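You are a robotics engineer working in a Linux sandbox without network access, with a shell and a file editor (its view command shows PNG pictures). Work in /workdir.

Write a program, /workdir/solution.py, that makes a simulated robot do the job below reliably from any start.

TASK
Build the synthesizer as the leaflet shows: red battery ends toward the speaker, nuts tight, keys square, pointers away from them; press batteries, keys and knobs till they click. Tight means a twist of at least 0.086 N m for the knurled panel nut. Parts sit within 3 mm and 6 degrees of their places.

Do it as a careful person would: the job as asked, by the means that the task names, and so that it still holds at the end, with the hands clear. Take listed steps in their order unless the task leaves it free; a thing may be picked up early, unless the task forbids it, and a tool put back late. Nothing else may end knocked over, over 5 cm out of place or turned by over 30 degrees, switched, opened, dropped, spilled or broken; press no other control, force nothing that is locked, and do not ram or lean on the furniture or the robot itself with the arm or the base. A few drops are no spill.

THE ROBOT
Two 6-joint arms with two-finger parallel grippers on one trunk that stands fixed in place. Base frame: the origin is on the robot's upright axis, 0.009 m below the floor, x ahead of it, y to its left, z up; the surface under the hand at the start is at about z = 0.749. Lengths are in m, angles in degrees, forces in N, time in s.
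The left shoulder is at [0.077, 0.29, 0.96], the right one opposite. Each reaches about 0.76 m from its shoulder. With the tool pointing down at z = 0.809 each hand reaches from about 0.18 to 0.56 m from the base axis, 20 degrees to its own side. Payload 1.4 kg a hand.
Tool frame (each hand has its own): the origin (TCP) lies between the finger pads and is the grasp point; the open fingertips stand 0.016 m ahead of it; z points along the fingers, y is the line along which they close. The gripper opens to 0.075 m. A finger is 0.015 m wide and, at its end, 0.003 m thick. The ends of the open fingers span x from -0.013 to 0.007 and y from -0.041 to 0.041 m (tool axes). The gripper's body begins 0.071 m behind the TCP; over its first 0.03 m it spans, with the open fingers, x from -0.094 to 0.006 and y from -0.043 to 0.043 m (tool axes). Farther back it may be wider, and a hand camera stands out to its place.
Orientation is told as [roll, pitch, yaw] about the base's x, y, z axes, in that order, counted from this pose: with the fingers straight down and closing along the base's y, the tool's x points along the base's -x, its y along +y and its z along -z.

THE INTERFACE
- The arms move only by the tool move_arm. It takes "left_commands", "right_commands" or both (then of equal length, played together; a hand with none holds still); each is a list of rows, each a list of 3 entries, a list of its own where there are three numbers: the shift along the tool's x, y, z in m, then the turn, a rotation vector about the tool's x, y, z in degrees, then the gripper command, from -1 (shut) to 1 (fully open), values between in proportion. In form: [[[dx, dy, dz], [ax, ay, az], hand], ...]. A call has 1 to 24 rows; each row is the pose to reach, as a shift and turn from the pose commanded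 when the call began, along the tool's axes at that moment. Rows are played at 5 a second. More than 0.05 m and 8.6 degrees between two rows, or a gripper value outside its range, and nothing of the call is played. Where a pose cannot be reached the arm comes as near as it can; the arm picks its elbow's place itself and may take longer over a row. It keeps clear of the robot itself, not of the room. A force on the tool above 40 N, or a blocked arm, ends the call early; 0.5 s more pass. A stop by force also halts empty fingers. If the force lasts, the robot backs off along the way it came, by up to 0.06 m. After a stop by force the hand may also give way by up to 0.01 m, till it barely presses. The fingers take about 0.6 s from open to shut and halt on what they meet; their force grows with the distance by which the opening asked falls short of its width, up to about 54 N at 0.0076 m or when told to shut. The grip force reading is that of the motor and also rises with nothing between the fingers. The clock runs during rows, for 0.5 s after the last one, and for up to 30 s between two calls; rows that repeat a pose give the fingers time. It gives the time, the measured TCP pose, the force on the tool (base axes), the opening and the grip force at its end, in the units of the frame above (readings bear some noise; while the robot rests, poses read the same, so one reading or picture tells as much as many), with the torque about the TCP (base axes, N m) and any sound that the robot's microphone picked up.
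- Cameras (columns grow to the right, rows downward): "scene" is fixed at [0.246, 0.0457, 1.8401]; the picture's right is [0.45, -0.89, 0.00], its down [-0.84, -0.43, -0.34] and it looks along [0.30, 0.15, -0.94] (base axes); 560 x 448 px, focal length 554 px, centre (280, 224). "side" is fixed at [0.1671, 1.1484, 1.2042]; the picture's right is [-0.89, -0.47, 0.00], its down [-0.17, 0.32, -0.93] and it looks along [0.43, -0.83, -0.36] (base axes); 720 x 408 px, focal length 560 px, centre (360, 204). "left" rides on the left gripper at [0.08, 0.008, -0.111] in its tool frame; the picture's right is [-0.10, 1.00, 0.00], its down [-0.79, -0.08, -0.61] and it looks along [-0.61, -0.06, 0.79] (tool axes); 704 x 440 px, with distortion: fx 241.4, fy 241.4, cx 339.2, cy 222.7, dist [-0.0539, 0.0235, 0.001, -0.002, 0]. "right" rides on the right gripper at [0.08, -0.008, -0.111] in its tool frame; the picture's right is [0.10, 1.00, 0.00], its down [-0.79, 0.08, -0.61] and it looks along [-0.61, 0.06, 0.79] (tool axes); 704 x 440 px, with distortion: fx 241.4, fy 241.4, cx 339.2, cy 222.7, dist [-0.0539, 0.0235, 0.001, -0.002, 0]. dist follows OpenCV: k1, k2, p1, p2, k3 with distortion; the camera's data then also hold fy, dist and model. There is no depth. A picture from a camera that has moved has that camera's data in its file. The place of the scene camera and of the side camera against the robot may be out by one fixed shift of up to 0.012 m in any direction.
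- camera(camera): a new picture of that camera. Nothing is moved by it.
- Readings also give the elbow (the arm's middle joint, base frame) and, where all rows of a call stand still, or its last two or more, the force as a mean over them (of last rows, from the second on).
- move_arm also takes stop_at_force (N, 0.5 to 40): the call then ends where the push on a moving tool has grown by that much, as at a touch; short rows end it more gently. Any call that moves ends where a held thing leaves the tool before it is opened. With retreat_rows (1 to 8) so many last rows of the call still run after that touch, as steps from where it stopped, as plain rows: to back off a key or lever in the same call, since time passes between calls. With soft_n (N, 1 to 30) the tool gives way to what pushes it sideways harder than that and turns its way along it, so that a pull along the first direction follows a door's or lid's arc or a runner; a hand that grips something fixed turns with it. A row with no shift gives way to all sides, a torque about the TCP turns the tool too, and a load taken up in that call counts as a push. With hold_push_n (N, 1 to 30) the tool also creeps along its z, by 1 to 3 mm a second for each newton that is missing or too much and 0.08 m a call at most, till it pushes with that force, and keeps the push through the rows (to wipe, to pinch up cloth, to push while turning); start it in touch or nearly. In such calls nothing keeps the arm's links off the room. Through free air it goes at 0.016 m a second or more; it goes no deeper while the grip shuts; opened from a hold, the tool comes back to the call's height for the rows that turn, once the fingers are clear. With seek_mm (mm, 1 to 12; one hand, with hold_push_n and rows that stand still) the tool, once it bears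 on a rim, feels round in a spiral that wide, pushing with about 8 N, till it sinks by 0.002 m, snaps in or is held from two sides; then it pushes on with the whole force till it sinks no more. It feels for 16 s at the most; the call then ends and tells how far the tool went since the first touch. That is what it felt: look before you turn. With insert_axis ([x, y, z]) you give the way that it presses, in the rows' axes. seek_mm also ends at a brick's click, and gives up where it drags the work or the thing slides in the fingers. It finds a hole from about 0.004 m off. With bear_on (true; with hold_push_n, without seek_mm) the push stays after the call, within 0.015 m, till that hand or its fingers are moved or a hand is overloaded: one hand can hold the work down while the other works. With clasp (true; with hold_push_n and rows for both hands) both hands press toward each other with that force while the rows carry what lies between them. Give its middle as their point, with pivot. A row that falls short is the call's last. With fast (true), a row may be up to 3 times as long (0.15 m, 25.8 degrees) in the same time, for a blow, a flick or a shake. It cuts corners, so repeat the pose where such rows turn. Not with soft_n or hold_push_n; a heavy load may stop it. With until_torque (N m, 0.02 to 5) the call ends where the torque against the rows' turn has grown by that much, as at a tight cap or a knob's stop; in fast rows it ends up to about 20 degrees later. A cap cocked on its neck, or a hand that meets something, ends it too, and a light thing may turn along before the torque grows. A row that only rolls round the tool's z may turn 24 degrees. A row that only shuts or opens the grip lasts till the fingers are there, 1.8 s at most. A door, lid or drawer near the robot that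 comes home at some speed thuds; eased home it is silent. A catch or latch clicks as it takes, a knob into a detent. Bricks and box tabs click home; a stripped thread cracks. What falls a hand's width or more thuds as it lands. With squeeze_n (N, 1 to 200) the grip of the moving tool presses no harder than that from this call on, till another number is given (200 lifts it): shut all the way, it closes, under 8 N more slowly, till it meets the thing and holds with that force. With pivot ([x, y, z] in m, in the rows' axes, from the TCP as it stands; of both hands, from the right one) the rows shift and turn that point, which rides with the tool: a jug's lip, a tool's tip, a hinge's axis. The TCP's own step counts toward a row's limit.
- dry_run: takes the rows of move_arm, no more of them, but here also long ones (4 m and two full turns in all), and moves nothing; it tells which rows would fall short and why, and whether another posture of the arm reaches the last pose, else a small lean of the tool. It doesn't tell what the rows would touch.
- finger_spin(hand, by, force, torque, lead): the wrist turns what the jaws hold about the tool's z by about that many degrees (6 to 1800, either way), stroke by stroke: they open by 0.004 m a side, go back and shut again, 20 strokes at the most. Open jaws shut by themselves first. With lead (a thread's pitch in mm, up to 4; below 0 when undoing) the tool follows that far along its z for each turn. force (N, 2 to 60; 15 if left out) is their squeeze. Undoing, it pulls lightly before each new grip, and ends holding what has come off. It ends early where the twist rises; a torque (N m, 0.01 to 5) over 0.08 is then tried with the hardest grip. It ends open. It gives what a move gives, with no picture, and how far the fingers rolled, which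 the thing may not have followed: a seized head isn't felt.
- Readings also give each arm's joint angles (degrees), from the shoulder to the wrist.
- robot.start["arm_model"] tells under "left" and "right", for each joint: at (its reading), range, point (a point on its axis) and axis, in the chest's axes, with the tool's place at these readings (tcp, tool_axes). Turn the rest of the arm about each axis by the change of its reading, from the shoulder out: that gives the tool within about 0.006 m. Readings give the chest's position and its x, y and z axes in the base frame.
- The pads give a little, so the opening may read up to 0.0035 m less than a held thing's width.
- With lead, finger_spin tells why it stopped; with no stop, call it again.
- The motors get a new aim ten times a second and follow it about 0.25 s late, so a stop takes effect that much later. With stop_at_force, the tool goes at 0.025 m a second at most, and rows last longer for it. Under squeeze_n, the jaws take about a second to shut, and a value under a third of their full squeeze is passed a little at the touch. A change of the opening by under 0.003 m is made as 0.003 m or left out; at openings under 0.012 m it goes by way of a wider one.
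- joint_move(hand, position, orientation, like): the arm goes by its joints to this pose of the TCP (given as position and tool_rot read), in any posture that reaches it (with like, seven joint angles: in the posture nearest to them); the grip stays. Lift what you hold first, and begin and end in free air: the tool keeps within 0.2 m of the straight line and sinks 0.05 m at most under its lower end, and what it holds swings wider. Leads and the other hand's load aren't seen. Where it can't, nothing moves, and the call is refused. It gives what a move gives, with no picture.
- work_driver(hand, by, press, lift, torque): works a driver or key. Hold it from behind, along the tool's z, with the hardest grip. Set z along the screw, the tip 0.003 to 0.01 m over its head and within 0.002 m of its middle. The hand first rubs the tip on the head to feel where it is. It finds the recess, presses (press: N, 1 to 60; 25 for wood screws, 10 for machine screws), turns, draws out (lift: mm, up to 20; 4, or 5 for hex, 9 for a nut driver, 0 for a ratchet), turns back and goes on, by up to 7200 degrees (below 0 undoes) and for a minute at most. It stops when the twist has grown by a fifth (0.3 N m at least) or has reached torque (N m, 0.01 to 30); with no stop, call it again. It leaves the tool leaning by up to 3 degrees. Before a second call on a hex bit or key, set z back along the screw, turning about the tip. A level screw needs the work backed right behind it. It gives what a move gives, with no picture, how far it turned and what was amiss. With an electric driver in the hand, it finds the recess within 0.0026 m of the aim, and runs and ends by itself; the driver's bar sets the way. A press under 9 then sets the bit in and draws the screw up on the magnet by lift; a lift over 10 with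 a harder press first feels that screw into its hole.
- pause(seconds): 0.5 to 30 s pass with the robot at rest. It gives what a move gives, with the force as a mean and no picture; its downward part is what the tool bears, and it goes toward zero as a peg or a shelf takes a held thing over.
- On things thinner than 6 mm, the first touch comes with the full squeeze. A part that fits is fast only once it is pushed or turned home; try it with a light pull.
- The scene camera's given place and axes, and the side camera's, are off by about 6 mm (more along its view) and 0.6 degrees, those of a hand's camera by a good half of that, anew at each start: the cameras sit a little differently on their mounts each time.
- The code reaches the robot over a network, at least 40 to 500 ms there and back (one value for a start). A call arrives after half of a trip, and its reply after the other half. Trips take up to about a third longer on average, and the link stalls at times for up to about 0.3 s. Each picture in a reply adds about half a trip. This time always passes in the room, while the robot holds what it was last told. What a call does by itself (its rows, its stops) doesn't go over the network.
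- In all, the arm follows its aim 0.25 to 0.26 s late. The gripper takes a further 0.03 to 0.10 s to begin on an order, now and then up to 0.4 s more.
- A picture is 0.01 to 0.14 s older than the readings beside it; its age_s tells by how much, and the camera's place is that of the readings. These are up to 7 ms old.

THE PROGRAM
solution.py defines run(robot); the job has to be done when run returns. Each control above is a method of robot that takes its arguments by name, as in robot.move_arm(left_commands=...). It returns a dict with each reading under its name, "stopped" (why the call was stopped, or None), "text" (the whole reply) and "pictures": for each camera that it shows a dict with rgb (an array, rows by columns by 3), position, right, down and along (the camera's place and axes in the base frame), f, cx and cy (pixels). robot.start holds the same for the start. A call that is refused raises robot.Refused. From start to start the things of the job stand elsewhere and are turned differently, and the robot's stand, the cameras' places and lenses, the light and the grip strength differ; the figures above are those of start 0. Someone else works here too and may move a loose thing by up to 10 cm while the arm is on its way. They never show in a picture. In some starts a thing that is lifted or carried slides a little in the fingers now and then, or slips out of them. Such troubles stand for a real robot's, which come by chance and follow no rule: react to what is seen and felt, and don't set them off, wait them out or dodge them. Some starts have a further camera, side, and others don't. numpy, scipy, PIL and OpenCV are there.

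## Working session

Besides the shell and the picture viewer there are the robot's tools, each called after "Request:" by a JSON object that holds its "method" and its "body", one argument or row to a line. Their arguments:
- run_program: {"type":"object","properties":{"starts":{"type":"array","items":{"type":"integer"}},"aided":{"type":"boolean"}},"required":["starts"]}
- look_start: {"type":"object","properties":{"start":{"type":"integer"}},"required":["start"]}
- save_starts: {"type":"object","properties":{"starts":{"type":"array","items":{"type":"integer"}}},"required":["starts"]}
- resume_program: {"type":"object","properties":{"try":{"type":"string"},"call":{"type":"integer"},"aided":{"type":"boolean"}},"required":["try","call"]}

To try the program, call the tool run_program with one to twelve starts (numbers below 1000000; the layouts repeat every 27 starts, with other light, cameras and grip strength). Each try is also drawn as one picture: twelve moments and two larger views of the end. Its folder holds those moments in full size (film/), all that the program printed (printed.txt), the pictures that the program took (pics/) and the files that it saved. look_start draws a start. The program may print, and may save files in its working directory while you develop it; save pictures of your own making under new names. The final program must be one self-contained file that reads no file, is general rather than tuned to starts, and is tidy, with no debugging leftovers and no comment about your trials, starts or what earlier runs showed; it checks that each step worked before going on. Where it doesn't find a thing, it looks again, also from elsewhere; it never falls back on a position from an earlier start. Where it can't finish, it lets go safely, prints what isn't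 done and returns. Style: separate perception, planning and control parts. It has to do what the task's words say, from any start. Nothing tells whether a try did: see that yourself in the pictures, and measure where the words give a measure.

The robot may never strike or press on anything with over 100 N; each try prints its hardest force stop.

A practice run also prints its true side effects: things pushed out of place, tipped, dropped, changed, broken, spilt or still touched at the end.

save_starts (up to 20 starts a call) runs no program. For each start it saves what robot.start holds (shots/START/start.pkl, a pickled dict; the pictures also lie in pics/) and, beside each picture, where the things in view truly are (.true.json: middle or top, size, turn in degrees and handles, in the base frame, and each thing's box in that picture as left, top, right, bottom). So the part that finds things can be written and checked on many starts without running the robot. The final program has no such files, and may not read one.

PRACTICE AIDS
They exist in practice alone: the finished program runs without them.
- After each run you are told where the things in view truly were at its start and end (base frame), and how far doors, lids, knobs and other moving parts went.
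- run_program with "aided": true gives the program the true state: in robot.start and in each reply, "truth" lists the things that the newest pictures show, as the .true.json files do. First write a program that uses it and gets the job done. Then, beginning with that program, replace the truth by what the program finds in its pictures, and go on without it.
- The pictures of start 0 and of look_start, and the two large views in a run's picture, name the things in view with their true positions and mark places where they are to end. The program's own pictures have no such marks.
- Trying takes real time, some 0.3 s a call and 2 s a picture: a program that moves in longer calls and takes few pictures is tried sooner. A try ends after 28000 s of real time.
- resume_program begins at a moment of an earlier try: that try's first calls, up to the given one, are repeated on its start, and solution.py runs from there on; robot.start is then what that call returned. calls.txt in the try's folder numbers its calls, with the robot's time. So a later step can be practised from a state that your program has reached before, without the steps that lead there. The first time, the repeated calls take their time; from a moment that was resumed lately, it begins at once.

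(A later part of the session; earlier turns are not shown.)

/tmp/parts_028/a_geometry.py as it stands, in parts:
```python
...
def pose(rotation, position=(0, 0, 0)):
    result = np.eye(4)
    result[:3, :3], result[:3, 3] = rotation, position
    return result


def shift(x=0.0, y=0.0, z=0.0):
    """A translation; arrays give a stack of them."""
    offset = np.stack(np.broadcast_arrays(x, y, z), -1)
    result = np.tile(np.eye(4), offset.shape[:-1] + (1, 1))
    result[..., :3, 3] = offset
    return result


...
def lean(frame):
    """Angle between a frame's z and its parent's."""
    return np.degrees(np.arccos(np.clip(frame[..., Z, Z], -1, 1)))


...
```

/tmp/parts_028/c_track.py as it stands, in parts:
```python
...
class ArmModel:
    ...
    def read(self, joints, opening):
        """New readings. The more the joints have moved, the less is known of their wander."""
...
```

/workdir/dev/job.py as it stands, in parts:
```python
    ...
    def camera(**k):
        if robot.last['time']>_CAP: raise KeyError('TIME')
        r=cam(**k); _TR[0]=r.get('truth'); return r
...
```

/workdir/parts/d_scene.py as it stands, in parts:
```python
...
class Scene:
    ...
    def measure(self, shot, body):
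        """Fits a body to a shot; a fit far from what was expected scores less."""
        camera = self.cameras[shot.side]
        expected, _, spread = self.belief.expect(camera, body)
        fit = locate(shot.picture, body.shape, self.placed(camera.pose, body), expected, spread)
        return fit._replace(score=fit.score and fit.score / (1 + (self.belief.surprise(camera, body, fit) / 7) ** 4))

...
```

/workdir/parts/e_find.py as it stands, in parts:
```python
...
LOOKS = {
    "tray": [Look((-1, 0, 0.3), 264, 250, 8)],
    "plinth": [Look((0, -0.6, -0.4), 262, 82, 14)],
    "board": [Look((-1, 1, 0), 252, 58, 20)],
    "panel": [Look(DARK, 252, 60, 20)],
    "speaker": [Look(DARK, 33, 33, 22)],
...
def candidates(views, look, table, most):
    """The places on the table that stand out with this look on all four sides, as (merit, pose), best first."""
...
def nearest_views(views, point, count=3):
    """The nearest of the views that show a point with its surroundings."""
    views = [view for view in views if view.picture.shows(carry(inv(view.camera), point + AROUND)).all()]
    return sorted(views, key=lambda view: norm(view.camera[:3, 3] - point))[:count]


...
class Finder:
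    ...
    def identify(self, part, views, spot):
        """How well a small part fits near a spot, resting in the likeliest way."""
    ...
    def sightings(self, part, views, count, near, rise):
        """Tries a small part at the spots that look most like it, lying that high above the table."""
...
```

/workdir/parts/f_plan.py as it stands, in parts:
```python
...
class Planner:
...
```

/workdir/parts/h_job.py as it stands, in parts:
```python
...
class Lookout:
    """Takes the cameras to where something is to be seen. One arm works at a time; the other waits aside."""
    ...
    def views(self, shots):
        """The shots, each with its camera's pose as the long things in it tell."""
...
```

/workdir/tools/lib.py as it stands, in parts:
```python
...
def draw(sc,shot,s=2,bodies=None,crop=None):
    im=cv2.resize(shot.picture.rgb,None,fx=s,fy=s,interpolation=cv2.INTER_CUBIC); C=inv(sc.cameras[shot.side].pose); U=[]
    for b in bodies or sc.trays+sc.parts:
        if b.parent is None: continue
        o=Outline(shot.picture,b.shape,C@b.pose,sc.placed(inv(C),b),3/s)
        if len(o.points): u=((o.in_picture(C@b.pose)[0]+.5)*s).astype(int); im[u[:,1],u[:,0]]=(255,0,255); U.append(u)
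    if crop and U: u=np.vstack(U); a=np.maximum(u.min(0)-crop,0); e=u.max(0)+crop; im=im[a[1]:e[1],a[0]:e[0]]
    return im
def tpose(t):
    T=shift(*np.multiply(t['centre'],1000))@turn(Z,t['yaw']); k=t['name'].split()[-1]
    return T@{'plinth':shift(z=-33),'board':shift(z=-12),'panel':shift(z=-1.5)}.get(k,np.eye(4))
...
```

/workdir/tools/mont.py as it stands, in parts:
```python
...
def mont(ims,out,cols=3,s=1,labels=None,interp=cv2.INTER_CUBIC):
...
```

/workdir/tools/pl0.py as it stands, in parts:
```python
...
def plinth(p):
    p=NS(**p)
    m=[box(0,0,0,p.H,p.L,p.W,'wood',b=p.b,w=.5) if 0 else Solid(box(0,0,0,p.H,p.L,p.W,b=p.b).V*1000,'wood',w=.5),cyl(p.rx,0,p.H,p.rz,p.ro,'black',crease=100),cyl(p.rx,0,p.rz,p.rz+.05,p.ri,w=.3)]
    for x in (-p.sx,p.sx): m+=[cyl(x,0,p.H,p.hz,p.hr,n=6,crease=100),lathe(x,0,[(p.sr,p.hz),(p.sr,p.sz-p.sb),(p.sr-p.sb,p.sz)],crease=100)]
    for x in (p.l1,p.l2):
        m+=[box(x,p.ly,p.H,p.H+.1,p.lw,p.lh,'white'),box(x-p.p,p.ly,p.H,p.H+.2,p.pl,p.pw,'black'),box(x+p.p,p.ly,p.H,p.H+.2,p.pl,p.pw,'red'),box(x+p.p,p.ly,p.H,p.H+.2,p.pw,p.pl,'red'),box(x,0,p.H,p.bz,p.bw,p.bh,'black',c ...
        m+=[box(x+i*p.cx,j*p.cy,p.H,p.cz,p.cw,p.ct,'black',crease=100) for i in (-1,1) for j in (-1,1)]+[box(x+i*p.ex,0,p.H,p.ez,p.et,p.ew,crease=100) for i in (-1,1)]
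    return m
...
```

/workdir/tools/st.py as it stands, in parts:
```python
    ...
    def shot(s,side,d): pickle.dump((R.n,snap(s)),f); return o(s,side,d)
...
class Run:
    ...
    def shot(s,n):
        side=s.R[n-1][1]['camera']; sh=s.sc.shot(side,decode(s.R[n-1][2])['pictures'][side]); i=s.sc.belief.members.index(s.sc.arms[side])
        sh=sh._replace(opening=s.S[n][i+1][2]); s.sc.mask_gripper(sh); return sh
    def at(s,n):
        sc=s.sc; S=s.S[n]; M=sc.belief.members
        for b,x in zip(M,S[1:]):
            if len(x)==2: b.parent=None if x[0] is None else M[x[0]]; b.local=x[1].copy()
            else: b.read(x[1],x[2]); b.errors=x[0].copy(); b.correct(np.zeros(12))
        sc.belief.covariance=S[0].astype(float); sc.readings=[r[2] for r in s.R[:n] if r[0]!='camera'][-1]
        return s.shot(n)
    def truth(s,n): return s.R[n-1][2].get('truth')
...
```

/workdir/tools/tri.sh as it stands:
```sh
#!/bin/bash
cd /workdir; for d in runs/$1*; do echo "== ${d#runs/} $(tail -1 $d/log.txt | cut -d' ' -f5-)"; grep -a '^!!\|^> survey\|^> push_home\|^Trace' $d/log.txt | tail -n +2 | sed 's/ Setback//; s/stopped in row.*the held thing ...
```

Request:
{"method": "run_program", "body": {
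  "starts": [138,139,140,141,142,143,144,145,147,148],
  "aided": true
}}

```text
start 138: the program ran to its end; ended at 2123 s after 882 calls; force stops 0; side effects: none; picture: runs/031_start138/film.png
truly, at the start (base frame, m): synthesizer plinth middle [0.406, 0.155, 0.778], turned 175.0 degrees; speaker middle [0.62, 0.508, 0.763], turned -149.0 degrees; circuit board middle [0.649, 0.374, 0.775], turned -110.0 degrees; front panel middle [0.597, -0.189, 0.764], turned -99.0 degrees; battery middle [0.469, 0.409, 0.76], turned -177.0 degrees; battery middle [0.548, 0.354, 0.76], turned 109.0 degrees; knurled panel nut middle [0.446, -0.045, 0.759], turned 77.0 degrees; knurled panel nut middle [0.417, -0.077, 0.759], turned 141.0 degrees; key cap middle [0.571, -0.044, 0.755], turned -31.0 degrees; key cap middle [0.526, -0.127, 0.759], turned -99.0 degrees; key cap middle [0.549, -0.093, 0.759], turned 57.0 degrees; key cap middle [0.51, -0.226, 0.759], turned -99.0 degrees; key cap middle [0.541, -0.19, 0.759], turned 10.0 degrees; red knob middle [0.332, -0.007, 0.753], turned 69.0 degrees; yellow knob middle [0.311, -0.065, 0.753], turned 114.0 degrees; green knob middle [0.348, -0.165, 0.753], turned 2.0 degrees
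truly, at the end (base frame, m): synthesizer plinth middle [0.35, 0.175, 0.778], turned -90.0 degrees; speaker middle [0.35, 0.107, 0.773], turned -3.0 degrees; circuit board middle [0.349, 0.175, 0.799], turned -90.0 degrees; front panel middle [0.35, 0.175, 0.798], turned -90.0 degrees; battery middle [0.35, 0.245, 0.774], turned -90.0 degrees; battery middle [0.35, 0.183, 0.774], turned -90.0 degrees; knurled panel nut middle [0.35, 0.293, 0.806], turned 9.0 degrees; knurled panel nut middle [0.349, 0.057, 0.806], turned 114.0 degrees; key cap middle [0.336, 0.255, 0.808], turned 0.0 degrees; key cap middle [0.335, 0.175, 0.808], turned -90.0 degrees; key cap middle [0.336, 0.215, 0.808], turned 89.0 degrees; key cap middle [0.335, 0.095, 0.808], turned -89.0 degrees; key cap middle [0.335, 0.135, 0.808], turned 90.0 degrees; red knob middle [0.363, 0.235, 0.808], turned -89.0 degrees; yellow knob middle [0.363, 0.195, 0.808], turned -89.0 degrees; green knob middle [0.362, 0.155, 0.808], turned -91.0 degrees

start 139: the program ran to its end; ended at 1888 s after 867 calls; force stops 0; side effects: none; picture: runs/031_start139/film.png
truly, at the start (base frame, m): synthesizer plinth middle [0.391, 0.241, 0.766], turned 52.0 degrees; speaker middle [0.393, 0.465, 0.751], turned -175.0 degrees; circuit board middle [0.575, 0.527, 0.764], turned -91.0 degrees; front panel middle [0.546, -0.091, 0.753], turned -97.0 degrees; battery middle [0.394, 0.514, 0.748], turned -6.0 degrees; battery middle [0.461, 0.559, 0.748], turned 13.0 degrees; knurled panel nut middle [0.227, -0.038, 0.74], turned 165.0 degrees; knurled panel nut middle [0.292, -0.026, 0.74], turned -127.0 degrees; key cap middle [0.357, 0.08, 0.74], turned -73.0 degrees; key cap middle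 [0.473, -0.031, 0.748], turned -97.0 degrees; key cap middle [0.467, -0.081, 0.748], turned -97.0 degrees; key cap middle [0.461, -0.13, 0.748], turned -97.0 degrees; key cap middle [0.454, -0.18, 0.748], turned -97.0 degrees; red knob middle [0.415, -0.184, 0.749], turned 37.0 degrees; yellow knob middle [0.397, 0.05, 0.749], turned -121.0 degrees; green knob middle [0.23, 0.056, 0.741], turned 132.0 degrees
truly, at the end (base frame, m): synthesizer plinth middle [0.292, 0.262, 0.766], turned -90.0 degrees; speaker middle [0.291, 0.195, 0.761], turned 94.0 degrees; circuit board middle [0.292, 0.263, 0.788], turned -90.0 degrees; front panel middle [0.291, 0.263, 0.787], turned -90.0 degrees; battery middle [0.292, 0.27, 0.763], turned -90.0 degrees; battery middle [0.292, 0.332, 0.763], turned -90.0 degrees; knurled panel nut middle [0.291, 0.144, 0.795], turned -153.0 degrees; knurled panel nut middle [0.292, 0.38, 0.795], turned -145.0 degrees; key cap middle [0.278, 0.343, 0.797], turned 0.0 degrees; key cap middle [0.278, 0.303, 0.797], turned 0.0 degrees; key cap middle [0.278, 0.263, 0.797], turned -90.0 degrees; key cap middle [0.278, 0.223, 0.797], turned 89.0 degrees; key cap middle [0.277, 0.183, 0.797], turned -90.0 degrees; red knob middle [0.305, 0.323, 0.797], turned -90.0 degrees; yellow knob middle [0.305, 0.283, 0.797], turned -90.0 degrees; green knob middle [0.305, 0.243, 0.797], turned -89.0 degrees

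start 140: the program ran to its end; ended at 2096 s after 900 calls; force stops 0; side effects: none; picture: runs/031_start140/film.png
truly, at the start (base frame, m): synthesizer plinth middle [0.311, 0.236, 0.777], turned 20.0 degrees; speaker middle [0.414, 0.422, 0.762], turned -48.0 degrees; circuit board middle [0.572, 0.429, 0.772], turned 61.0 degrees; front panel middle [0.542, -0.109, 0.763], turned -96.0 degrees; battery middle [0.494, 0.569, 0.759], turned 96.0 degrees; battery middle [0.321, 0.488, 0.751], turned 4.0 degrees; knurled panel nut middle [0.361, -0.11, 0.758], turned -97.0 degrees; knurled panel nut middle [0.208, 0.036, 0.75], turned 173.0 degrees; key cap middle [0.49, -0.015, 0.758], turned 158.0 degrees; key cap middle [0.467, -0.052, 0.758], turned -96.0 degrees; key cap middle [0.486, -0.096, 0.758], turned -150.0 degrees; key cap middle [0.458, -0.151, 0.758], turned -96.0 degrees; key cap middle [0.454, -0.211, 0.758], turned -20.0 degrees; red knob middle [0.361, -0.053, 0.76], turned -61.0 degrees; yellow knob middle [0.324, -0.117, 0.76], turned -35.0 degrees; green knob middle [0.392, -0.21, 0.76], turned -173.0 degrees
truly, at the end (base frame, m): synthesizer plinth middle [0.292, 0.201, 0.777], turned -89.0 degrees; speaker middle [0.294, 0.133, 0.772], turned -49.0 degrees; circuit board middle [0.292, 0.201, 0.798], turned -89.0 degrees; front panel middle [0.292, 0.201, 0.797], turned -89.0 degrees; battery middle [0.291, 0.271, 0.773], turned -89.0 degrees; battery middle [0.292, 0.209, 0.773], turned -90.0 degrees; knurled panel nut middle [0.294, 0.083, 0.805], turned -158.0 degrees; knurled panel nut middle [0.29, 0.319, 0.805], turned 118.0 degrees; key cap middle [0.277, 0.281, 0.807], turned 91.0 degrees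; key cap middle [0.278, 0.24, 0.807], turned 1.0 degrees; key cap middle [0.278, 0.2, 0.807], turned 91.0 degrees; key cap middle [0.279, 0.16, 0.807], turned -179.0 degrees; key cap middle [0.28, 0.12, 0.807], turned 1.0 degrees; red knob middle [0.305, 0.261, 0.807], turned -88.0 degrees; yellow knob middle [0.305, 0.221, 0.807], turned -88.0 degrees; green knob middle [0.306, 0.181, 0.807], turned -88.0 degrees

start 141: the program ran to its end; ended at 2608 s after 1115 calls; force stops 1, the hardest at 40 N; side effects: none; picture: runs/031_start141/film.png
truly, at the start (base frame, m): synthesizer plinth middle [0.48, 0.292, 0.768], turned 66.0 degrees; speaker middle [0.262, 0.473, 0.745], turned -27.0 degrees; circuit board middle [0.543, 0.682, 0.763], turned -84.0 degrees; front panel middle [0.659, 0.027, 0.755], turned -83.0 degrees; battery middle [0.301, 0.526, 0.742], turned -37.0 degrees; battery middle [0.463, 0.485, 0.75], turned 132.0 degrees; knurled panel nut middle [0.407, 0.059, 0.743], turned 96.0 degrees; knurled panel nut middle [0.498, -0.043, 0.75], turned -179.0 degrees; key cap middle [0.567, 0.116, 0.75], turned -83.0 degrees; key cap middle [0.573, 0.066, 0.75], turned -83.0 degrees; key cap middle [0.579, 0.017, 0.75], turned -83.0 degrees; key cap middle [0.586, -0.033, 0.75], turned -83.0 degrees; key cap middle [0.592, -0.082, 0.75], turned -83.0 degrees; red knob middle [0.366, -0.073, 0.743], turned -134.0 degrees; yellow knob middle [0.534, -0.108, 0.751], turned 41.0 degrees; green knob middle [0.506, 0.044, 0.751], turned 147.0 degrees
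truly, at the end (base frame, m): synthesizer plinth middle [0.324, 0.27, 0.768], turned -91.0 degrees; speaker middle [0.324, 0.202, 0.763], turned -103.0 degrees; circuit board middle [0.324, 0.27, 0.789], turned -91.0 degrees; front panel middle [0.324, 0.27, 0.788], turned -91.0 degrees; battery middle [0.326, 0.34, 0.765], turned -91.0 degrees; battery middle [0.325, 0.278, 0.766], turned -92.0 degrees; knurled panel nut middle [0.322, 0.152, 0.796], turned 24.0 degrees; knurled panel nut middle [0.326, 0.388, 0.796], turned -40.0 degrees; key cap middle [0.312, 0.35, 0.798], turned -91.0 degrees; key cap middle [0.311, 0.31, 0.798], turned 179.0 degrees; key cap middle [0.31, 0.27, 0.798], turned 179.0 degrees; key cap middle [0.31, 0.23, 0.798], turned -1.0 degrees; key cap middle [0.309, 0.19, 0.798], turned -1.0 degrees; red knob middle [0.338, 0.33, 0.799], turned -88.0 degrees; yellow knob middle [0.338, 0.29, 0.799], turned -90.0 degrees; green knob middle [0.337, 0.25, 0.799], turned -93.0 degrees
SKIPPED nut

start 142: the program ran to its end; ended at 2538 s after 993 calls; force stops 1, the hardest at 40 N; side effects: none; picture: runs/031_start142/film.png
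truly, at the start (base frame, m): synthesizer plinth middle [0.468, 0.124, 0.765], turned -20.0 degrees; speaker middle [0.313, 0.461, 0.742], turned 55.0 degrees; circuit board middle [0.587, 0.407, 0.762], turned -97.0 degrees; front panel middle [0.604, -0.147, 0.751], turned -92.0 degrees; battery middle [0.441, 0.36, 0.747], turned 55.0 degrees; battery middle [0.397, 0.315, 0.747], turned 1.0 degrees; knurled panel nut middle [0.256, -0.163, 0.738], turned -21.0 degrees; knurled panel nut middle [0.466, -0.021, 0.746], turned -123.0 degrees; key cap middle [0.552, -0.028, 0.746], turned 77.0 degrees; key cap middle [0.526, -0.094, 0.746], turned -92.0 degrees; key cap middle [0.53, -0.136, 0.746], turned -175.0 degrees; key cap middle [0.522, -0.194, 0.746], turned -92.0 degrees; key cap middle [0.518, -0.289, 0.738], turned -127.0 degrees; red knob middle [0.434, -0.196, 0.748], turned 101.0 degrees; yellow knob middle [0.264, -0.075, 0.74], turned -34.0 degrees; green knob middle [0.385, -0.283, 0.74], turned 72.0 degrees
truly, at the end (base frame, m): synthesizer plinth middle [0.297, 0.09, 0.765], turned -89.0 degrees; speaker middle [0.298, 0.022, 0.76], turned 42.0 degrees; circuit board middle [0.297, 0.091, 0.786], turned -89.0 degrees; front panel middle [0.297, 0.091, 0.785], turned -89.0 degrees; battery middle [0.295, 0.16, 0.761], turned -89.0 degrees; battery middle [0.297, 0.098, 0.761], turned -89.0 degrees; knurled panel nut middle [0.299, -0.027, 0.793], turned -100.0 degrees; knurled panel nut middle [0.294, 0.208, 0.793], turned 131.0 degrees; key cap middle [0.281, 0.17, 0.795], turned -179.0 degrees; key cap middle [0.282, 0.13, 0.795], turned 0.0 degrees; key cap middle [0.283, 0.09, 0.795], turned -89.0 degrees; key cap middle [0.283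, 0.051, 0.795], turned 1.0 degrees; key cap middle [0.284, 0.011, 0.795], turned -179.0 degrees; red knob middle [0.309, 0.151, 0.795], turned -91.0 degrees; yellow knob middle [0.309, 0.111, 0.795], turned -89.0 degrees; green knob middle [0.31, 0.071, 0.795], turned -88.0 degrees

start 143: the program ran to its end; ended at 2123 s after 902 calls; force stops 0; side effects: none; picture: runs/031_start143/film.png
truly, at the start (base frame, m): synthesizer plinth middle [0.286, 0.098, 0.775], turned 17.0 degrees; speaker middle [0.36, 0.52, 0.76], turned -138.0 degrees; circuit board middle [0.58, 0.368, 0.768], turned -103.0 degrees; front panel middle [0.551, -0.152, 0.761], turned -92.0 degrees; battery middle [0.318, 0.42, 0.749], turned 87.0 degrees; battery middle [0.279, 0.425, 0.749], turned 80.0 degrees; knurled panel nut middle [0.353, -0.26, 0.756], turned -72.0 degrees; knurled panel nut middle [0.233, -0.014, 0.748], turned 27.0 degrees; key cap middle [0.453, -0.004, 0.748], turned -172.0 degrees; key cap middle [0.473, -0.099, 0.756], turned -92.0 degrees; key cap middle [0.471, -0.149, 0.756], turned -92.0 degrees; key cap middle [0.502, -0.051, 0.756], turned -157.0 degrees; key cap middle [0.483, -0.184, 0.756], turned 133.0 degrees; red knob middle [0.361, -0.193, 0.758], turned 26.0 degrees; yellow knob middle [0.306, -0.139, 0.75], turned 77.0 degrees; green knob middle [0.399, -0.126, 0.758], turned -110.0 degrees
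truly, at the end (base frame, m): synthesizer plinth middle [0.279, 0.151, 0.775], turned -89.0 degrees; speaker middle [0.28, 0.083, 0.77], turned -137.0 degrees; circuit board middle [0.279, 0.151, 0.796], turned -89.0 degrees; front panel middle [0.279, 0.152, 0.795], turned -89.0 degrees; battery middle [0.279, 0.159, 0.771], turned -90.0 degrees; battery middle [0.279, 0.221, 0.771], turned -90.0 degrees; knurled panel nut middle [0.28, 0.033, 0.803], turned -100.0 degrees; knurled panel nut middle [0.278, 0.269, 0.803], turned 71.0 degrees; key cap middle [0.264, 0.231, 0.805], turned -179.0 degrees; key cap middle [0.265, 0.151, 0.805], turned 1.0 degrees; key cap middle [0.266, 0.111, 0.805], turned -180.0 degrees; key cap middle [0.265, 0.191, 0.805], turned -90.0 degrees; key cap middle [0.266, 0.071, 0.805], turned -90.0 degrees; red knob middle [0.291, 0.211, 0.805], turned -89.0 degrees; yellow knob middle [0.292, 0.171, 0.805], turned -90.0 degrees; green knob middle [0.292, 0.131, 0.805], turned -90.0 degrees

start 144: the program ran to its end; ended at 2349 s after 995 calls; force stops 0; side effects: none; picture: runs/031_start144/film.png
truly, at the start (base frame, m): synthesizer plinth middle [0.383, 0.135, 0.769], turned 154.0 degrees; speaker middle [0.401, 0.417, 0.746], turned 10.0 degrees; circuit board middle [0.662, 0.419, 0.761], turned -112.0 degrees; front panel middle [0.634, -0.188, 0.755], turned -93.0 degrees; battery middle [0.382, 0.301, 0.743], turned 140.0 degrees; battery middle [0.436, 0.51, 0.751], turned 13.0 degrees; knurled panel nut middle [0.527, -0.108, 0.75], turned 116.0 degrees; knurled panel nut middle [0.34, -0.147, 0.742], turned -1.0 degrees; key cap middle [0.395, -0.033, 0.742], turned 46.0 degrees;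 key cap middle [0.466, -0.036, 0.742], turned -159.0 degrees; key cap middle [0.554, -0.162, 0.75], turned 70.0 degrees; key cap middle [0.568, -0.058, 0.75], turned -17.0 degrees; key cap middle [0.539, -0.328, 0.745], turned -19.0 degrees; red knob middle [0.321, -0.045, 0.744], turned 80.0 degrees; yellow knob middle [0.453, -0.274, 0.752], turned 151.0 degrees; green knob middle [0.499, -0.325, 0.744], turned -80.0 degrees
truly, at the end (base frame, m): synthesizer plinth middle [0.334, 0.134, 0.769], turned -90.0 degrees; speaker middle [0.335, 0.066, 0.764], turned 46.0 degrees; circuit board middle [0.334, 0.134, 0.79], turned -90.0 degrees; front panel middle [0.334, 0.134, 0.789], turned -90.0 degrees; battery middle [0.334, 0.142, 0.765], turned -89.0 degrees; battery middle [0.334, 0.204, 0.765], turned -90.0 degrees; knurled panel nut middle [0.334, 0.252, 0.797], turned 149.0 degrees; knurled panel nut middle [0.335, 0.016, 0.797], turned -71.0 degrees; key cap middle [0.319, 0.214, 0.799], turned 0.0 degrees; key cap middle [0.32, 0.174, 0.799], turned -89.0 degrees; key cap middle [0.32, 0.094, 0.799], turned 91.0 degrees; key cap middle [0.32, 0.134, 0.799], turned 1.0 degrees; key cap middle [0.32, 0.054, 0.799], turned 0.0 degrees; red knob middle [0.347, 0.194, 0.799], turned -88.0 degrees; yellow knob middle [0.347, 0.154, 0.799], turned -89.0 degrees; green knob middle [0.347, 0.114, 0.799], turned -90.0 degrees

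start 145: the program ran to its end; ended at 2372 s after 897 calls; force stops 0; side effects: none; picture: runs/031_start145/film.png
truly, at the start (base frame, m): synthesizer plinth middle [0.419, 0.316, 0.779], turned 7.0 degrees; speaker middle [0.458, 0.486, 0.764], turned -86.0 degrees; circuit board middle [0.568, 0.563, 0.776], turned -69.0 degrees; front panel middle [0.589, -0.067, 0.765], turned -91.0 degrees; battery middle [0.392, 0.57, 0.761], turned -28.0 degrees; battery middle [0.361, 0.628, 0.761], turned 28.0 degrees; knurled panel nut middle [0.376, -0.186, 0.76], turned -19.0 degrees; knurled panel nut middle [0.419, -0.187, 0.76], turned -175.0 degrees; key cap middle [0.512, 0.035, 0.76], turned -91.0 degrees; key cap middle [0.51, -0.015, 0.76], turned -91.0 degrees; key cap middle [0.509, -0.065, 0.76], turned -91.0 degrees; key cap middle [0.508, -0.115, 0.76], turned -91.0 degrees; key cap middle [0.507, -0.165, 0.76], turned -91.0 degrees; red knob middle [0.366, -0.134, 0.762], turned 100.0 degrees; yellow knob middle [0.328, 0.02, 0.754], turned 10.0 degrees; green knob middle [0.224, -0.021, 0.754], turned -149.0 degrees
truly, at the end (base frame, m): synthesizer plinth middle [0.293, 0.238, 0.779], turned -91.0 degrees; speaker middle [0.292, 0.17, 0.774], turned 162.0 degrees; circuit board middle [0.292, 0.239, 0.8], turned -91.0 degrees; front panel middle [0.292, 0.238, 0.799], turned -91.0 degrees; battery middle [0.293, 0.246, 0.775], turned -92.0 degrees; battery middle [0.294, 0.308, 0.775], turned -91.0 degrees; knurled panel nut middle [0.295, 0.356, 0.807], turned -57.0 degrees; knurled panel nut middle [0.29, 0.12, 0.807], turned 161.0 degrees; key cap middle [0.28, 0.319, 0.809], turned 178.0 degrees; key cap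 middle [0.279, 0.279, 0.809], turned -91.0 degrees; key cap middle [0.278, 0.239, 0.809], turned -91.0 degrees; key cap middle [0.277, 0.199, 0.809], turned -91.0 degrees; key cap middle [0.276, 0.159, 0.809], turned -92.0 degrees; red knob middle [0.307, 0.298, 0.809], turned -91.0 degrees; yellow knob middle [0.306, 0.258, 0.809], turned -91.0 degrees; green knob middle [0.305, 0.218, 0.809], turned -91.0 degrees

start 147: the program ran to its end; ended at 1896 s after 850 calls; force stops 0; side effects: none; picture: runs/031_start147/film.png
truly, at the start (base frame, m): synthesizer plinth middle [0.431, 0.119, 0.782], turned -179.0 degrees; speaker middle [0.346, 0.389, 0.759], turned -86.0 degrees; circuit board middle [0.629, 0.314, 0.779], turned -104.0 degrees; front panel middle [0.529, -0.258, 0.768], turned -105.0 degrees; battery middle [0.552, 0.328, 0.764], turned -131.0 degrees; battery middle [0.406, 0.307, 0.756], turned 78.0 degrees; knurled panel nut middle [0.221, -0.246, 0.755], turned 179.0 degrees; knurled panel nut middle [0.372, -0.201, 0.763], turned 75.0 degrees; key cap middle [0.504, -0.138, 0.763], turned -68.0 degrees; key cap middle [0.465, -0.19, 0.763], turned -105.0 degrees; key cap middle [0.452, -0.238, 0.763], turned -105.0 degrees; key cap middle [0.439, -0.286, 0.763], turned -105.0 degrees; key cap middle [0.426, -0.335, 0.763], turned -105.0 degrees; red knob middle [0.392, -0.065, 0.758], turned 160.0 degrees; yellow knob middle [0.295, -0.164, 0.758], turned -99.0 degrees; green knob middle [0.417, -0.177, 0.765], turned -69.0 degrees
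truly, at the end (base frame, m): synthesizer plinth middle [0.335, 0.089, 0.782], turned -120.0 degrees; speaker middle [0.302, 0.03, 0.777], turned -72.0 degrees; circuit board middle [0.336, 0.089, 0.803], turned -120.0 degrees; front panel middle [0.336, 0.09, 0.802], turned -120.0 degrees; battery middle [0.37, 0.15, 0.778], turned -120.0 degrees; battery middle [0.339, 0.096, 0.778], turned -120.0 degrees; knurled panel nut middle [0.276, -0.013, 0.81], turned 88.0 degrees; knurled panel nut middle [0.394, 0.191, 0.81], turned 70.0 degrees; key cap middle [0.364, 0.165, 0.812], turned 150.0 degrees; key cap middle [0.344, 0.131, 0.812], turned 150.0 degrees; key cap middle [0.324, 0.096, 0.812], turned 150.0 degrees; key cap middle [0.304, 0.062, 0.812], turned 150.0 degrees; key cap middle [0.284, 0.027, 0.812], turned -121.0 degrees; red knob middle [0.377, 0.135, 0.812], turned -122.0 degrees; yellow knob middle [0.357, 0.1, 0.812], turned -120.0 degrees; green knob middle [0.337, 0.065, 0.812], turned -121.0 degrees

start 148: the program ran to its end; ended at 2234 s after 1017 calls; force stops 0; side effects: none; picture: runs/031_start148/film.png
truly, at the start (base frame, m): synthesizer plinth middle [0.46, 0.232, 0.77], turned 176.0 degrees; speaker middle [0.387, 0.418, 0.751], turned 141.0 degrees; circuit board middle [0.546, 0.56, 0.767], turned 100.0 degrees; front panel middle [0.638, -0.005, 0.757], turned -85.0 degrees; battery middle [0.32, 0.485, 0.744], turned 157.0 degrees; battery middle [0.376, 0.576, 0.752], turned -116.0 degrees; knurled panel nut middle [0.41, -0.162, 0.744], turned 36.0 degrees; knurled panel nut middle [0.399, -0.09, 0.744], turned 180.0 degrees; key cap middle [0.55, 0.088, 0.752], turned -85.0 degrees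; key cap middle [0.554, 0.038, 0.752], turned -85.0 degrees; key cap middle [0.559, -0.012, 0.752], turned -85.0 degrees; key cap middle [0.563, -0.062, 0.752], turned -85.0 degrees; key cap middle [0.584, -0.094, 0.752], turned 20.0 degrees; red knob middle [0.465, -0.006, 0.753], turned 6.0 degrees; yellow knob middle [0.368, 0.06, 0.745], turned -86.0 degrees; green knob middle [0.345, -0.005, 0.745], turned 176.0 degrees
truly, at the end (base frame, m): synthesizer plinth middle [0.314, 0.233, 0.77], turned -90.0 degrees; speaker middle [0.315, 0.166, 0.765], turned 93.0 degrees; circuit board middle [0.314, 0.234, 0.791], turned -89.0 degrees; front panel middle [0.314, 0.234, 0.79], turned -89.0 degrees; battery middle [0.314, 0.241, 0.767], turned -90.0 degrees; battery middle [0.314, 0.303, 0.766], turned -90.0 degrees; knurled panel nut middle [0.313, 0.351, 0.798], turned -37.0 degrees; knurled panel nut middle [0.315, 0.115, 0.798], turned 112.0 degrees; key cap middle [0.299, 0.313, 0.802], turned -180.0 degrees; key cap middle [0.3, 0.274, 0.8], turned -179.0 degrees; key cap middle [0.3, 0.234, 0.8], turned 1.0 degrees; key cap middle [0.301, 0.194, 0.8], turned 1.0 degrees; key cap middle [0.301, 0.154, 0.8], turned 1.0 degrees; red knob middle [0.327, 0.294, 0.801], turned -88.0 degrees; yellow knob middle [0.327, 0.254, 0.801], turned -90.0 degrees; green knob middle [0.328, 0.214, 0.801], turned -90.0 degrees
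```

```bash
cd /workdir; rm -rf runs/031*/pics; tools/tri.sh 031; grep -a VERDICT runs/031*/log.txt | cut -c10-
```

```text
== 031_start138 calls 882 time 2122.5
pick the speaker isn't where it was #132;lay DROP #764;
== 031_start139 calls 867 time 1887.8
fit DROP #547;pick the key isn't where it was #660;
== 031_start140 calls 900 time 2096.2

== 031_start141 calls 1115 time 2607.5
survey #260;inspect Lost the nut isn't to be found #308;SKIPPED nut;survey #314;survey #362;lay something lies under the nut #424;pick stopped in row 4 (left hand): the force on the tool passed its limit at 40 N (the readings are from after;survey #697;
== 031_start142 calls 993 time 2537.7
pick the battery isn't where it was #76;pick the fingers don't get around the key #828;pick stopped in row 4 (right hand): the force on the tool passed its limit at 40 N (the readings are from afte;pick the key isn't where it was #861;push_home key #940;
== 031_start143 calls 902 time 2122.6
push_home key #885;
== 031_start144 calls 995 time 2348.6

== 031_start145 calls 897 time 2371.8

== 031_start147 calls 850 time 1896.4

== 031_start148 calls 1017 time 2234.2
pick the fingers don't get around the battery #82;survey #431;push_home yellow knob #659;pick the blue knob isn't where it was #705;push_home key #777;push_home key #833;push_home key #896;push_home key #955;
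start138/log.txt:VERDICT K+1/12 K+1/12 K-1/12 k+0/12 k-1/12 k+0/12 k+0/12 k+1/12 n+0/10 n+0/10
start139/log.txt:VERDICT K+0/12 K+0/12 K+1/12 k+0/12 k+0/12 k+0/12 k-1/12 k+0/12 n+0/10 n+0/10
start140/log.txt:VERDICT K+1/12 K+1/12 K+1/12 k+0/12 k+0/12 k+0/12 k+0/12 k+0/12 n+0/10 n+0/10
start141/log.txt:VERDICT K+3/12 K+2/12 K-2/12 k+1/12 k+0/12 k+1/12 k+1/12 k+1/12 n+0/10
start142/log.txt:VERDICT K-2/12 K+0/12 K+1/12 k+0/12 k-1/12 k+0/12 k+0/12 k+0/12 n+0/10 n+0/10
start143/log.txt:VERDICT K+0/12 K-1/12 K-1/12 k+0/12 k-1/12 k+0/12 k-1/12 k-1/12 n+0/10 n+0/10
start144/log.txt:VERDICT K+2/12 K+1/12 K+0/12 k+0/12 k+1/12 k+1/12 k+1/12 k+0/12 n+0/10 n+0/10
start145/log.txt:VERDICT K+0/12 K+0/12 K+0/12 k-1/12 k+0/12 k+0/12 k+0/12 k-1/12 n+0/10 n+0/10
start147/log.txt:VERDICT K-2/12 K+0/12 K-1/12 k+0/12 k+0/12 k+0/12 k+0/12 k-1/12 n+0/10 n+0/10
start148/log.txt:VERDICT K+1/12 K-1/12 K-1/12 k-1/14 k+0/12 k+0/12 k+0/12 k+0/12 n+0/10 n+0/10
```

```bash
cd /workdir && grep -a "sight nut\|nut in\|^> \(survey\|inspect nut\|install nut\|pick nut\|fit nut\|tighten\)\|^!!" runs/031_start141/log.txt | cut -c1-190 | head -70
```

```text
> survey #2 t3
     sight nut 0 0.36@375,633,t52 0.30@399,63,t90 0.26@471,462,t90
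     sight nut 14 0.47@501,707,t90 0.45@651,94,t90
      nut in table [375.5 632.8  15.8] [10.9 52.1 -0. ] [true d [-31.5 573.8  14.5] yaw -85.1 tilt 90]
      nut in None [0. 0. 0.] [0. 0. 0.] 
> install nut  #242 t531
> inspect nut  #242 t531
     sight nut 0 0.43@378,557,t53 0.25@369,643,t53
     sight nut 51 0.18@378,634,t90
     sight nut 0 0.35@368,656,t52 0.27@375,573,t52
     sight nut 51 0.14@382,552,t52
     sight nut 0 0.27@367,658,t52 0.25@371,578,t55
     sight nut 51 0.18@369,659,t52
> survey #260 t594
     sight nut 0 0.43@380,633,t52 0.43@383,550,t52 0.37@379,633,t52
     sight nut 51 0.31@321,329,t0 0.29@324,301,t90
      nut in table [379.7 632.8  16.1] [ 1.4 52.   0. ] [true d [-27.3 573.8  13.4] yaw -94.6 tilt 90]
      nut in table [383.5 549.8  15.7] [10.3 52.1  0. ] [true d [-23.5 490.8  13.1] yaw -85.7 tilt 90]
     sight nut 0 0.14@380,632,t90 0.14@382,582,t0
     sight nut 51 0.12@375,635,t53
!! inspect Lost the nut isn't to be found #308
!! SKIPPED nut
> install nut  #308 t706
> inspect nut  #308 t706
     sight nut 0 0.27@384,551,t52 0.25@410,481,t52
     sight nut 51 0.27@384,551,t52
> survey #314 t733
     sight nut 0 0.56@490,-39,t0 0.42@381,574,t52 0.39@512,506,t90
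     sight nut 51 0.29@321,333,t90 0.24@335,295,t90
      nut in table [490.2 -39.2  14.6] [7.1 0.  0.1] [true d [-7.8  3.8  5. ] yaw -173.9 tilt 0]
      nut in table [381.4 574.2  18.8] [ 1.6 52.2  0. ] [true d [-25.6 515.2  16.2] yaw -94.4 tilt 90]
     sight nut 0 0.24@376,573,t52 0.21@403,483,t52
     sight nut 51 0.24@376,573,t52
> survey #362 t849
     sight nut 0 0.36@322,92,t52 0.35@403,64,t0 0.30@322,92,t52
     sight nut 51 0.37@319,217,t52 0.33@319,217,t52
      nut in table [322.1  91.9   8.2] [-99.4  52.   -0. ] [true d [-84.9  32.9   5.8] yaw 164.6 tilt 90]
      nut in table [402.6  64.1  15. ] [ 1.2 -0.  -0. ] [true d [-4.4  5.1 12.5] yaw -94.8 tilt 90]
     sight nut 0 0.59@397,60,t90 0.57@397,60,t90
   inspect  nut in table [397.2  60.3   8.3] [  11.    89.8 -176. ][true d [-9.8  1.3  5.9] yaw -85.0 tilt 90]
> pick nut Move(6.9 right w18 t50 x-9 relay to [484. -60. 755.] 90) #410 t966
!! lay Setback something lies under the nut #424
> inspect nut  #431 t1034
     sight nut 0 0.53@398,62,t90 0.51@398,62,t90
   inspect  nut in table [398.2  61.9   8.2] [-172.2   89.9    0.9][true d [-9.8  1.9  5.9] yaw 90.8 tilt 90]
> pick nut Move(18.4 left w18 t40 x-8 final to [313. 155. 802.] 60) #439 t1052
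!! pick Setback stopped in row 4 (left hand): the force on the tool passed its limit at 40 N (the readings are from after the stop); the commanded pose is now the measured one #444
> inspect nut  #446 t1072
     sight nut 0 0.55@398,61,t90 0.55@398,61,t90
   inspect  nut in table [398.5  61.3   8.1] [  1.9  89.8 173.6][true d [-9.5  1.3  5.8] yaw -95.1 tilt 90]
> pick nut Move(27.0 left w18 t50 x-9 final to [313. 155. 802.] 60) #454 t1084
> fit nut Move(27.0 left w18 t50 x-9 final to [313. 155. 802.] 60) #464 t1117
> tighten nut  #478 t1160
> survey #697 t1687
     sight nut 0 0.61@490,-40,t0 0.60@490,-40,t0
      nut in table [489.7 -39.7  14.5] [1.8 0.1 0.1] [true d [-8.3  3.3  5.2] yaw -179.2 tilt 0]
      nut in plinth [118.    0.   61.2] [0. 0. 0.] [true d [-11.1   3.3   5.9] yaw -114.3 tilt 0]
> install nut  True #991 t2291
> inspect nut  #991 t2291
     sight nut 0 0.85@490,-39,t0 0.71@490,-39,t0
   inspect  nut in table [490.2 -38.7  14.3] [-3.6 -0.  -0.1][true d [-8.8  4.3  5. ] yaw 175.4 tilt 0]
> pick nut Move(2.6 left w18 t10 x-2 final to [313. 391. 802.] 150) #997 t2303
> fit nut Move(2.6 left w18 t10 x-2 final to [313. 391. 802.] 150) #1009 t2336
> tighten nut  #1022 t2366
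```

```bash
cd /workdir && awk '/^> survey/{c++} c==1' runs/031_start141/log.txt | head -42 | grep -v "move_arm" | cut -c1-170; awk '/^> survey/{c++} c==2' runs/031_start141/log.txt | grep -a "sight\|knob in\|key in" | cut -c1-170
```

```text
> survey #2 t3
   long_thing True left tray in table [480. 585.   0.] [3.4 0.  0. ]
   long_thing True plinth in table [468.  293.1   0. ] [66.7  0.   0. ]
   long_thing True circuit board in table [531.5 682.9  17.1] [-83.5  -6.9  -0.6]
   long_thing True right tray in table [551.3  33.8   0. ] [6.6 0.  0. ]
   long_thing True front panel in table [647.2  29.9  19.1] [-82.5  -0.    0.6]
     sight speaker 0 0.70@248,474,t0 0.26@444,467,t70
     sight battery 0 0.74@451,488,t1 0.43@286,526,t2 0.27@527,783,t21
     sight battery 14 0.73@451,488,t1 0.02@518,757,t0
     sight red knob 0 0.57@355,-70,t0 0.02@438,502,t0
     sight yellow knob 0 0.43@522,-101,t0 0.10@165,62,t0
     sight yellow knob 14 0.43@522,-101,t0 0.14@653,56,t90
     sight green knob 0 0.49@497,47,t0 0.25@503,774,t0
     sight blue knob 0 0.48@318,102,t0 -0.03@275,537,t0
     sight key 0 0.72@556,119,t0 0.54@563,69,t0 0.28@585,-76,t0 0.13@739,377,t90 0.07@167,169,t90 0.04@155,135,t0
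     sight key 14 0.70@556,119,t0 0.56@562,69,t0
     sight nut 0 0.36@375,633,t52 0.30@399,63,t90 0.26@471,462,t90
     sight nut 14 0.47@501,707,t90 0.45@651,94,t90
   survey  
      left tray in table [468.7 581.    0. ] [5.7 0.  0. ] 
      right tray in table [551.8  19.2   0. ] [7. 0. 0.] 
      plinth in table [467.7 295.2   0. ] [66.7  0.   0. ] [true d [-12.3   3.2   6.6] yaw 0.7 tilt 0]
      battery in table [451.  487.6  16.3] [131.8   0.6   0. ] [true d [-12.    2.6   8. ] yaw -0.2 tilt 9]
      battery in table [285.9 525.6   2.9] [-35.7   2.3  -0. ] [true d [-15.1  -0.4   2.6] yaw 1.3 tilt 90]
      speaker in table [248.3 474.3  10.2] [-5.5 -0.2  0.2] [true d [-13.7   1.3   6.8] yaw 21.5 tilt 0]
      circuit board in table [529.  685.8  16.9] [-83.2  -7.   -0.2] [true d [-14.    3.8   7.5] yaw 0.8 tilt 7]
      front panel in table [649.1  29.9  18.2] [-82.8  -0.3   0.7] [true d [-9.9  2.9  6.3] yaw 0.2 tilt 0]
      nut in table [375.5 632.8  15.8] [10.9 52.1 -0. ] [true d [-31.5 573.8  14.5] yaw -85.1 tilt 90]
      nut in None [0. 0. 0.] [0. 0. 0.] 
      red knob in table [355.1 -69.9   8.4] [-136.2   -0.1    0.2] [true d [-10.9   3.1   7. ] yaw -2.2 tilt 0]
      yellow knob in table [ 522.  -101.1   16.2] [40.3  0.2 -0.1] [true d [-12.    6.9   6.8] yaw -0.7 tilt 0]
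      green knob in table [496.6  46.8  16. ] [146.1  -0.    0.2] [true d [-9.4  2.8  6.6] yaw -0.9 tilt 0]
      blue knob in table [318.3 101.8   9. ] [-134.8   -0.2   -0.2] 
      key in table [555.8 118.7  14.2] [ 6.9 -0.3 -0.2] [true d [-11.2   2.7   5.8] yaw 89.9 tilt 0]
      key in table [562.2  69.2  14.2] [ 6.4 -0.1 -0.1] [true d [-10.8   3.2   5.8] yaw 89.4 tilt 0]
      key in table [460.8 228.5  26.5] [-13.9  34.2  10.6] [true d [-106.2  112.5   18.2] yaw 69.1 tilt 0]
      key in None [0. 0. 0.] [0. 0. 0.] 
      key in None [0. 0. 0.] [0. 0. 0.] 
   inspect  plinth in table [466.3 296.7   0. ] [67.  0.  0.][true d [-13.7   4.7   6.6] yaw 1.0 tilt 0]
> pick plinth Move(0.3 left w21 t0 x9 final to [316. 276. 741.] -90) #50 t109
     see #52 plinth 0.68/0.56
     see #54 plinth 0.65/0.47
     sight red knob 0 0.49@354,-71,t0 0.02@525,-103,t0
     sight yellow knob 0 0.66@525,-103,t0 -0.02@496,48,t0
     sight green knob 0 0.60@496,48,t0 0.15@320,100,t0
     sight blue knob 0 0.65@320,100,t0 -0.09@161,158,t0
     sight key 0 0.60@570,21,t0 0.60@577,-28,t0 0.59@556,120,t0 0.57@563,71,t0 0.49@586,-77,t0 0.31@399,57,t90
     sight nut 0 0.43@380,633,t52 0.43@383,550,t52 0.37@379,633,t52
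     sight nut 51 0.31@321,329,t0 0.29@324,301,t90
      red knob in table [354.  -71.1   7.8] [-136.4    0.     0.4] [true d [-12.    1.9   5.2] yaw -2.4 tilt 0]
      yellow knob in table [ 524.7 -103.3   16.5] [40.9  0.1  0. ] [true d [-9.3  4.7  5.8] yaw -0.1 tilt 0]
      green knob in table [496.5  47.6  16.8] [146.9  -0.2   0.4] [true d [-9.5  3.6  6.1] yaw -0.1 tilt 0]
      blue knob in table [320.   99.8   9. ] [-88.3  -0.1  -0.2] 
      key in table [569.8  20.8  14.6] [ 7.3 -0.2 -0.3] [true d [-9.2  3.8  4.9] yaw 90.3 tilt 0]
      key in table [577.2 -28.2  14.7] [ 7.1  0.  -0.2] [true d [-8.8  4.8  5. ] yaw 90.1 tilt 0]
      key in table [556.4 120.1  14.6] [97.2  0.4 -0.1] [true d [-10.6   4.1   4.9] yaw -179.8 tilt 0]
      key in table [563.   70.6  14.6] [ 6.5 -0.1 -0.3] [true d [-10.    4.6   4.9] yaw 89.5 tilt 0]
      key in table [586.2 -77.5  14.4] [ 6.4  0.1 -0.3] [true d [-5.8  4.5  4.7] yaw 89.4 tilt 0]
     sight nut 0 0.14@380,632,t90 0.14@382,582,t0
     sight nut 51 0.12@375,635,t53
     sight nut 0 0.27@384,551,t52 0.25@410,481,t52
     sight nut 51 0.27@384,551,t52
```

```bash
cd /workdir && cat > tools/sv2.py <<'E'
# sv2.py RUN n0 n1 name : candidates of a survey between calls n0 and n1, against the truth
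exec(open('/workdir/tools/st.py').read().split("if __name__")[0])
if os.environ.get('PATCH'): exec(open(os.environ['PATCH']).read())
run,n0,n1,name=sys.argv[1:5]; r=Run(run); ns=[k for k in r.S if int(n0)<k<=int(n1)]; r.at([k for k in r.S if k>int(n1)][0]); sc=r.sc; S=[r.shot(k) for k in ns]
Lk=Lookout(None,sc,Planner(sc)); parts=[b for b in sc.parts if b.name==name]
for p in parts: p.parent=None
V=[];ims=[];L=[]
for k,s in zip(ns,S):
    V+=Lk.views([s])
    if s.side=='right': ims.append(draw(sc,s,0.9)[:280]); f=sc.measure(s,sc.trays[1]); L.append(f'{k} {f.score:.2f}/{f.share:.2f}')
mont(ims,'/tmp/a.png',3,1,L)
T={tuple(np.round(t['centre'],2)):t for k in ns for t in r.truth(k) or []}.values(); d0=sc.plinth.pose[:3,3]-[tpose(t)[:3,3] for t in T if 'plinth' in t['name']][0]
for t in T:
    if name in t['name']:
        p=tpose(t)[:3,3]+d0; s=f"{p.round()} t{t['tilt']}"
        for look in LOOKS[name]:
            C=candidates(V,look,sc.table.pose,100); i=[i for i,(m,q) in enumerate(C) if norm((q[:3,3]-p)[:2])<8]; s+=f' | top {C[0][0]:.2f} {C[5][0]:.2f} '+(f'#{i[0]} {C[i[0]][0]:.2f}' if i else '-')
        x=Lk.finder.identify(parts[0],V,shift(*p[:2])@sc.table.pose); print(s,f'identify {x.score:.2f} t{lean(x.place):.0f}',[round(norm(v.camera[:3,3]-p)) for v in nearest_views(V,p)])
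print(*[f'{s.score:.2f}@{s.place[0,3]:.0f},{s.place[1,3]:.0f},t{lean(s.place):.0f}' for s in Lk.finder.sightings(parts[0],V,len(parts),None,0)])
E
python tools/sv2.py 031_start141 260 302 nut
```

```text
[395.  61. 748.] t90 | top 0.50 0.38 - | top 0.54 0.49 - | top 0.77 0.34 #1 0.48 | top 0.57 0.45 - | top 0.63 0.50 #3 0.53 identify 0.32 t90 [277, 290, 304]
[486. -41. 755.] t0 | top 0.50 0.38 - | top 0.54 0.49 - | top 0.77 0.34 - | top 0.57 0.45 #33 0.32 | top 0.63 0.50 - identify 0.65 t0 [276, 302, 354]
0.42@376,632,t52 0.34@396,62,t90 0.44@382,574,t52 0.39@370,660,t52 0.18@156,161,t90 0.39@386,549,t52 0.42@377,631,t52 0.16@157,160,t90 0.40@386,549,t52 0.40@379,632,t52
```

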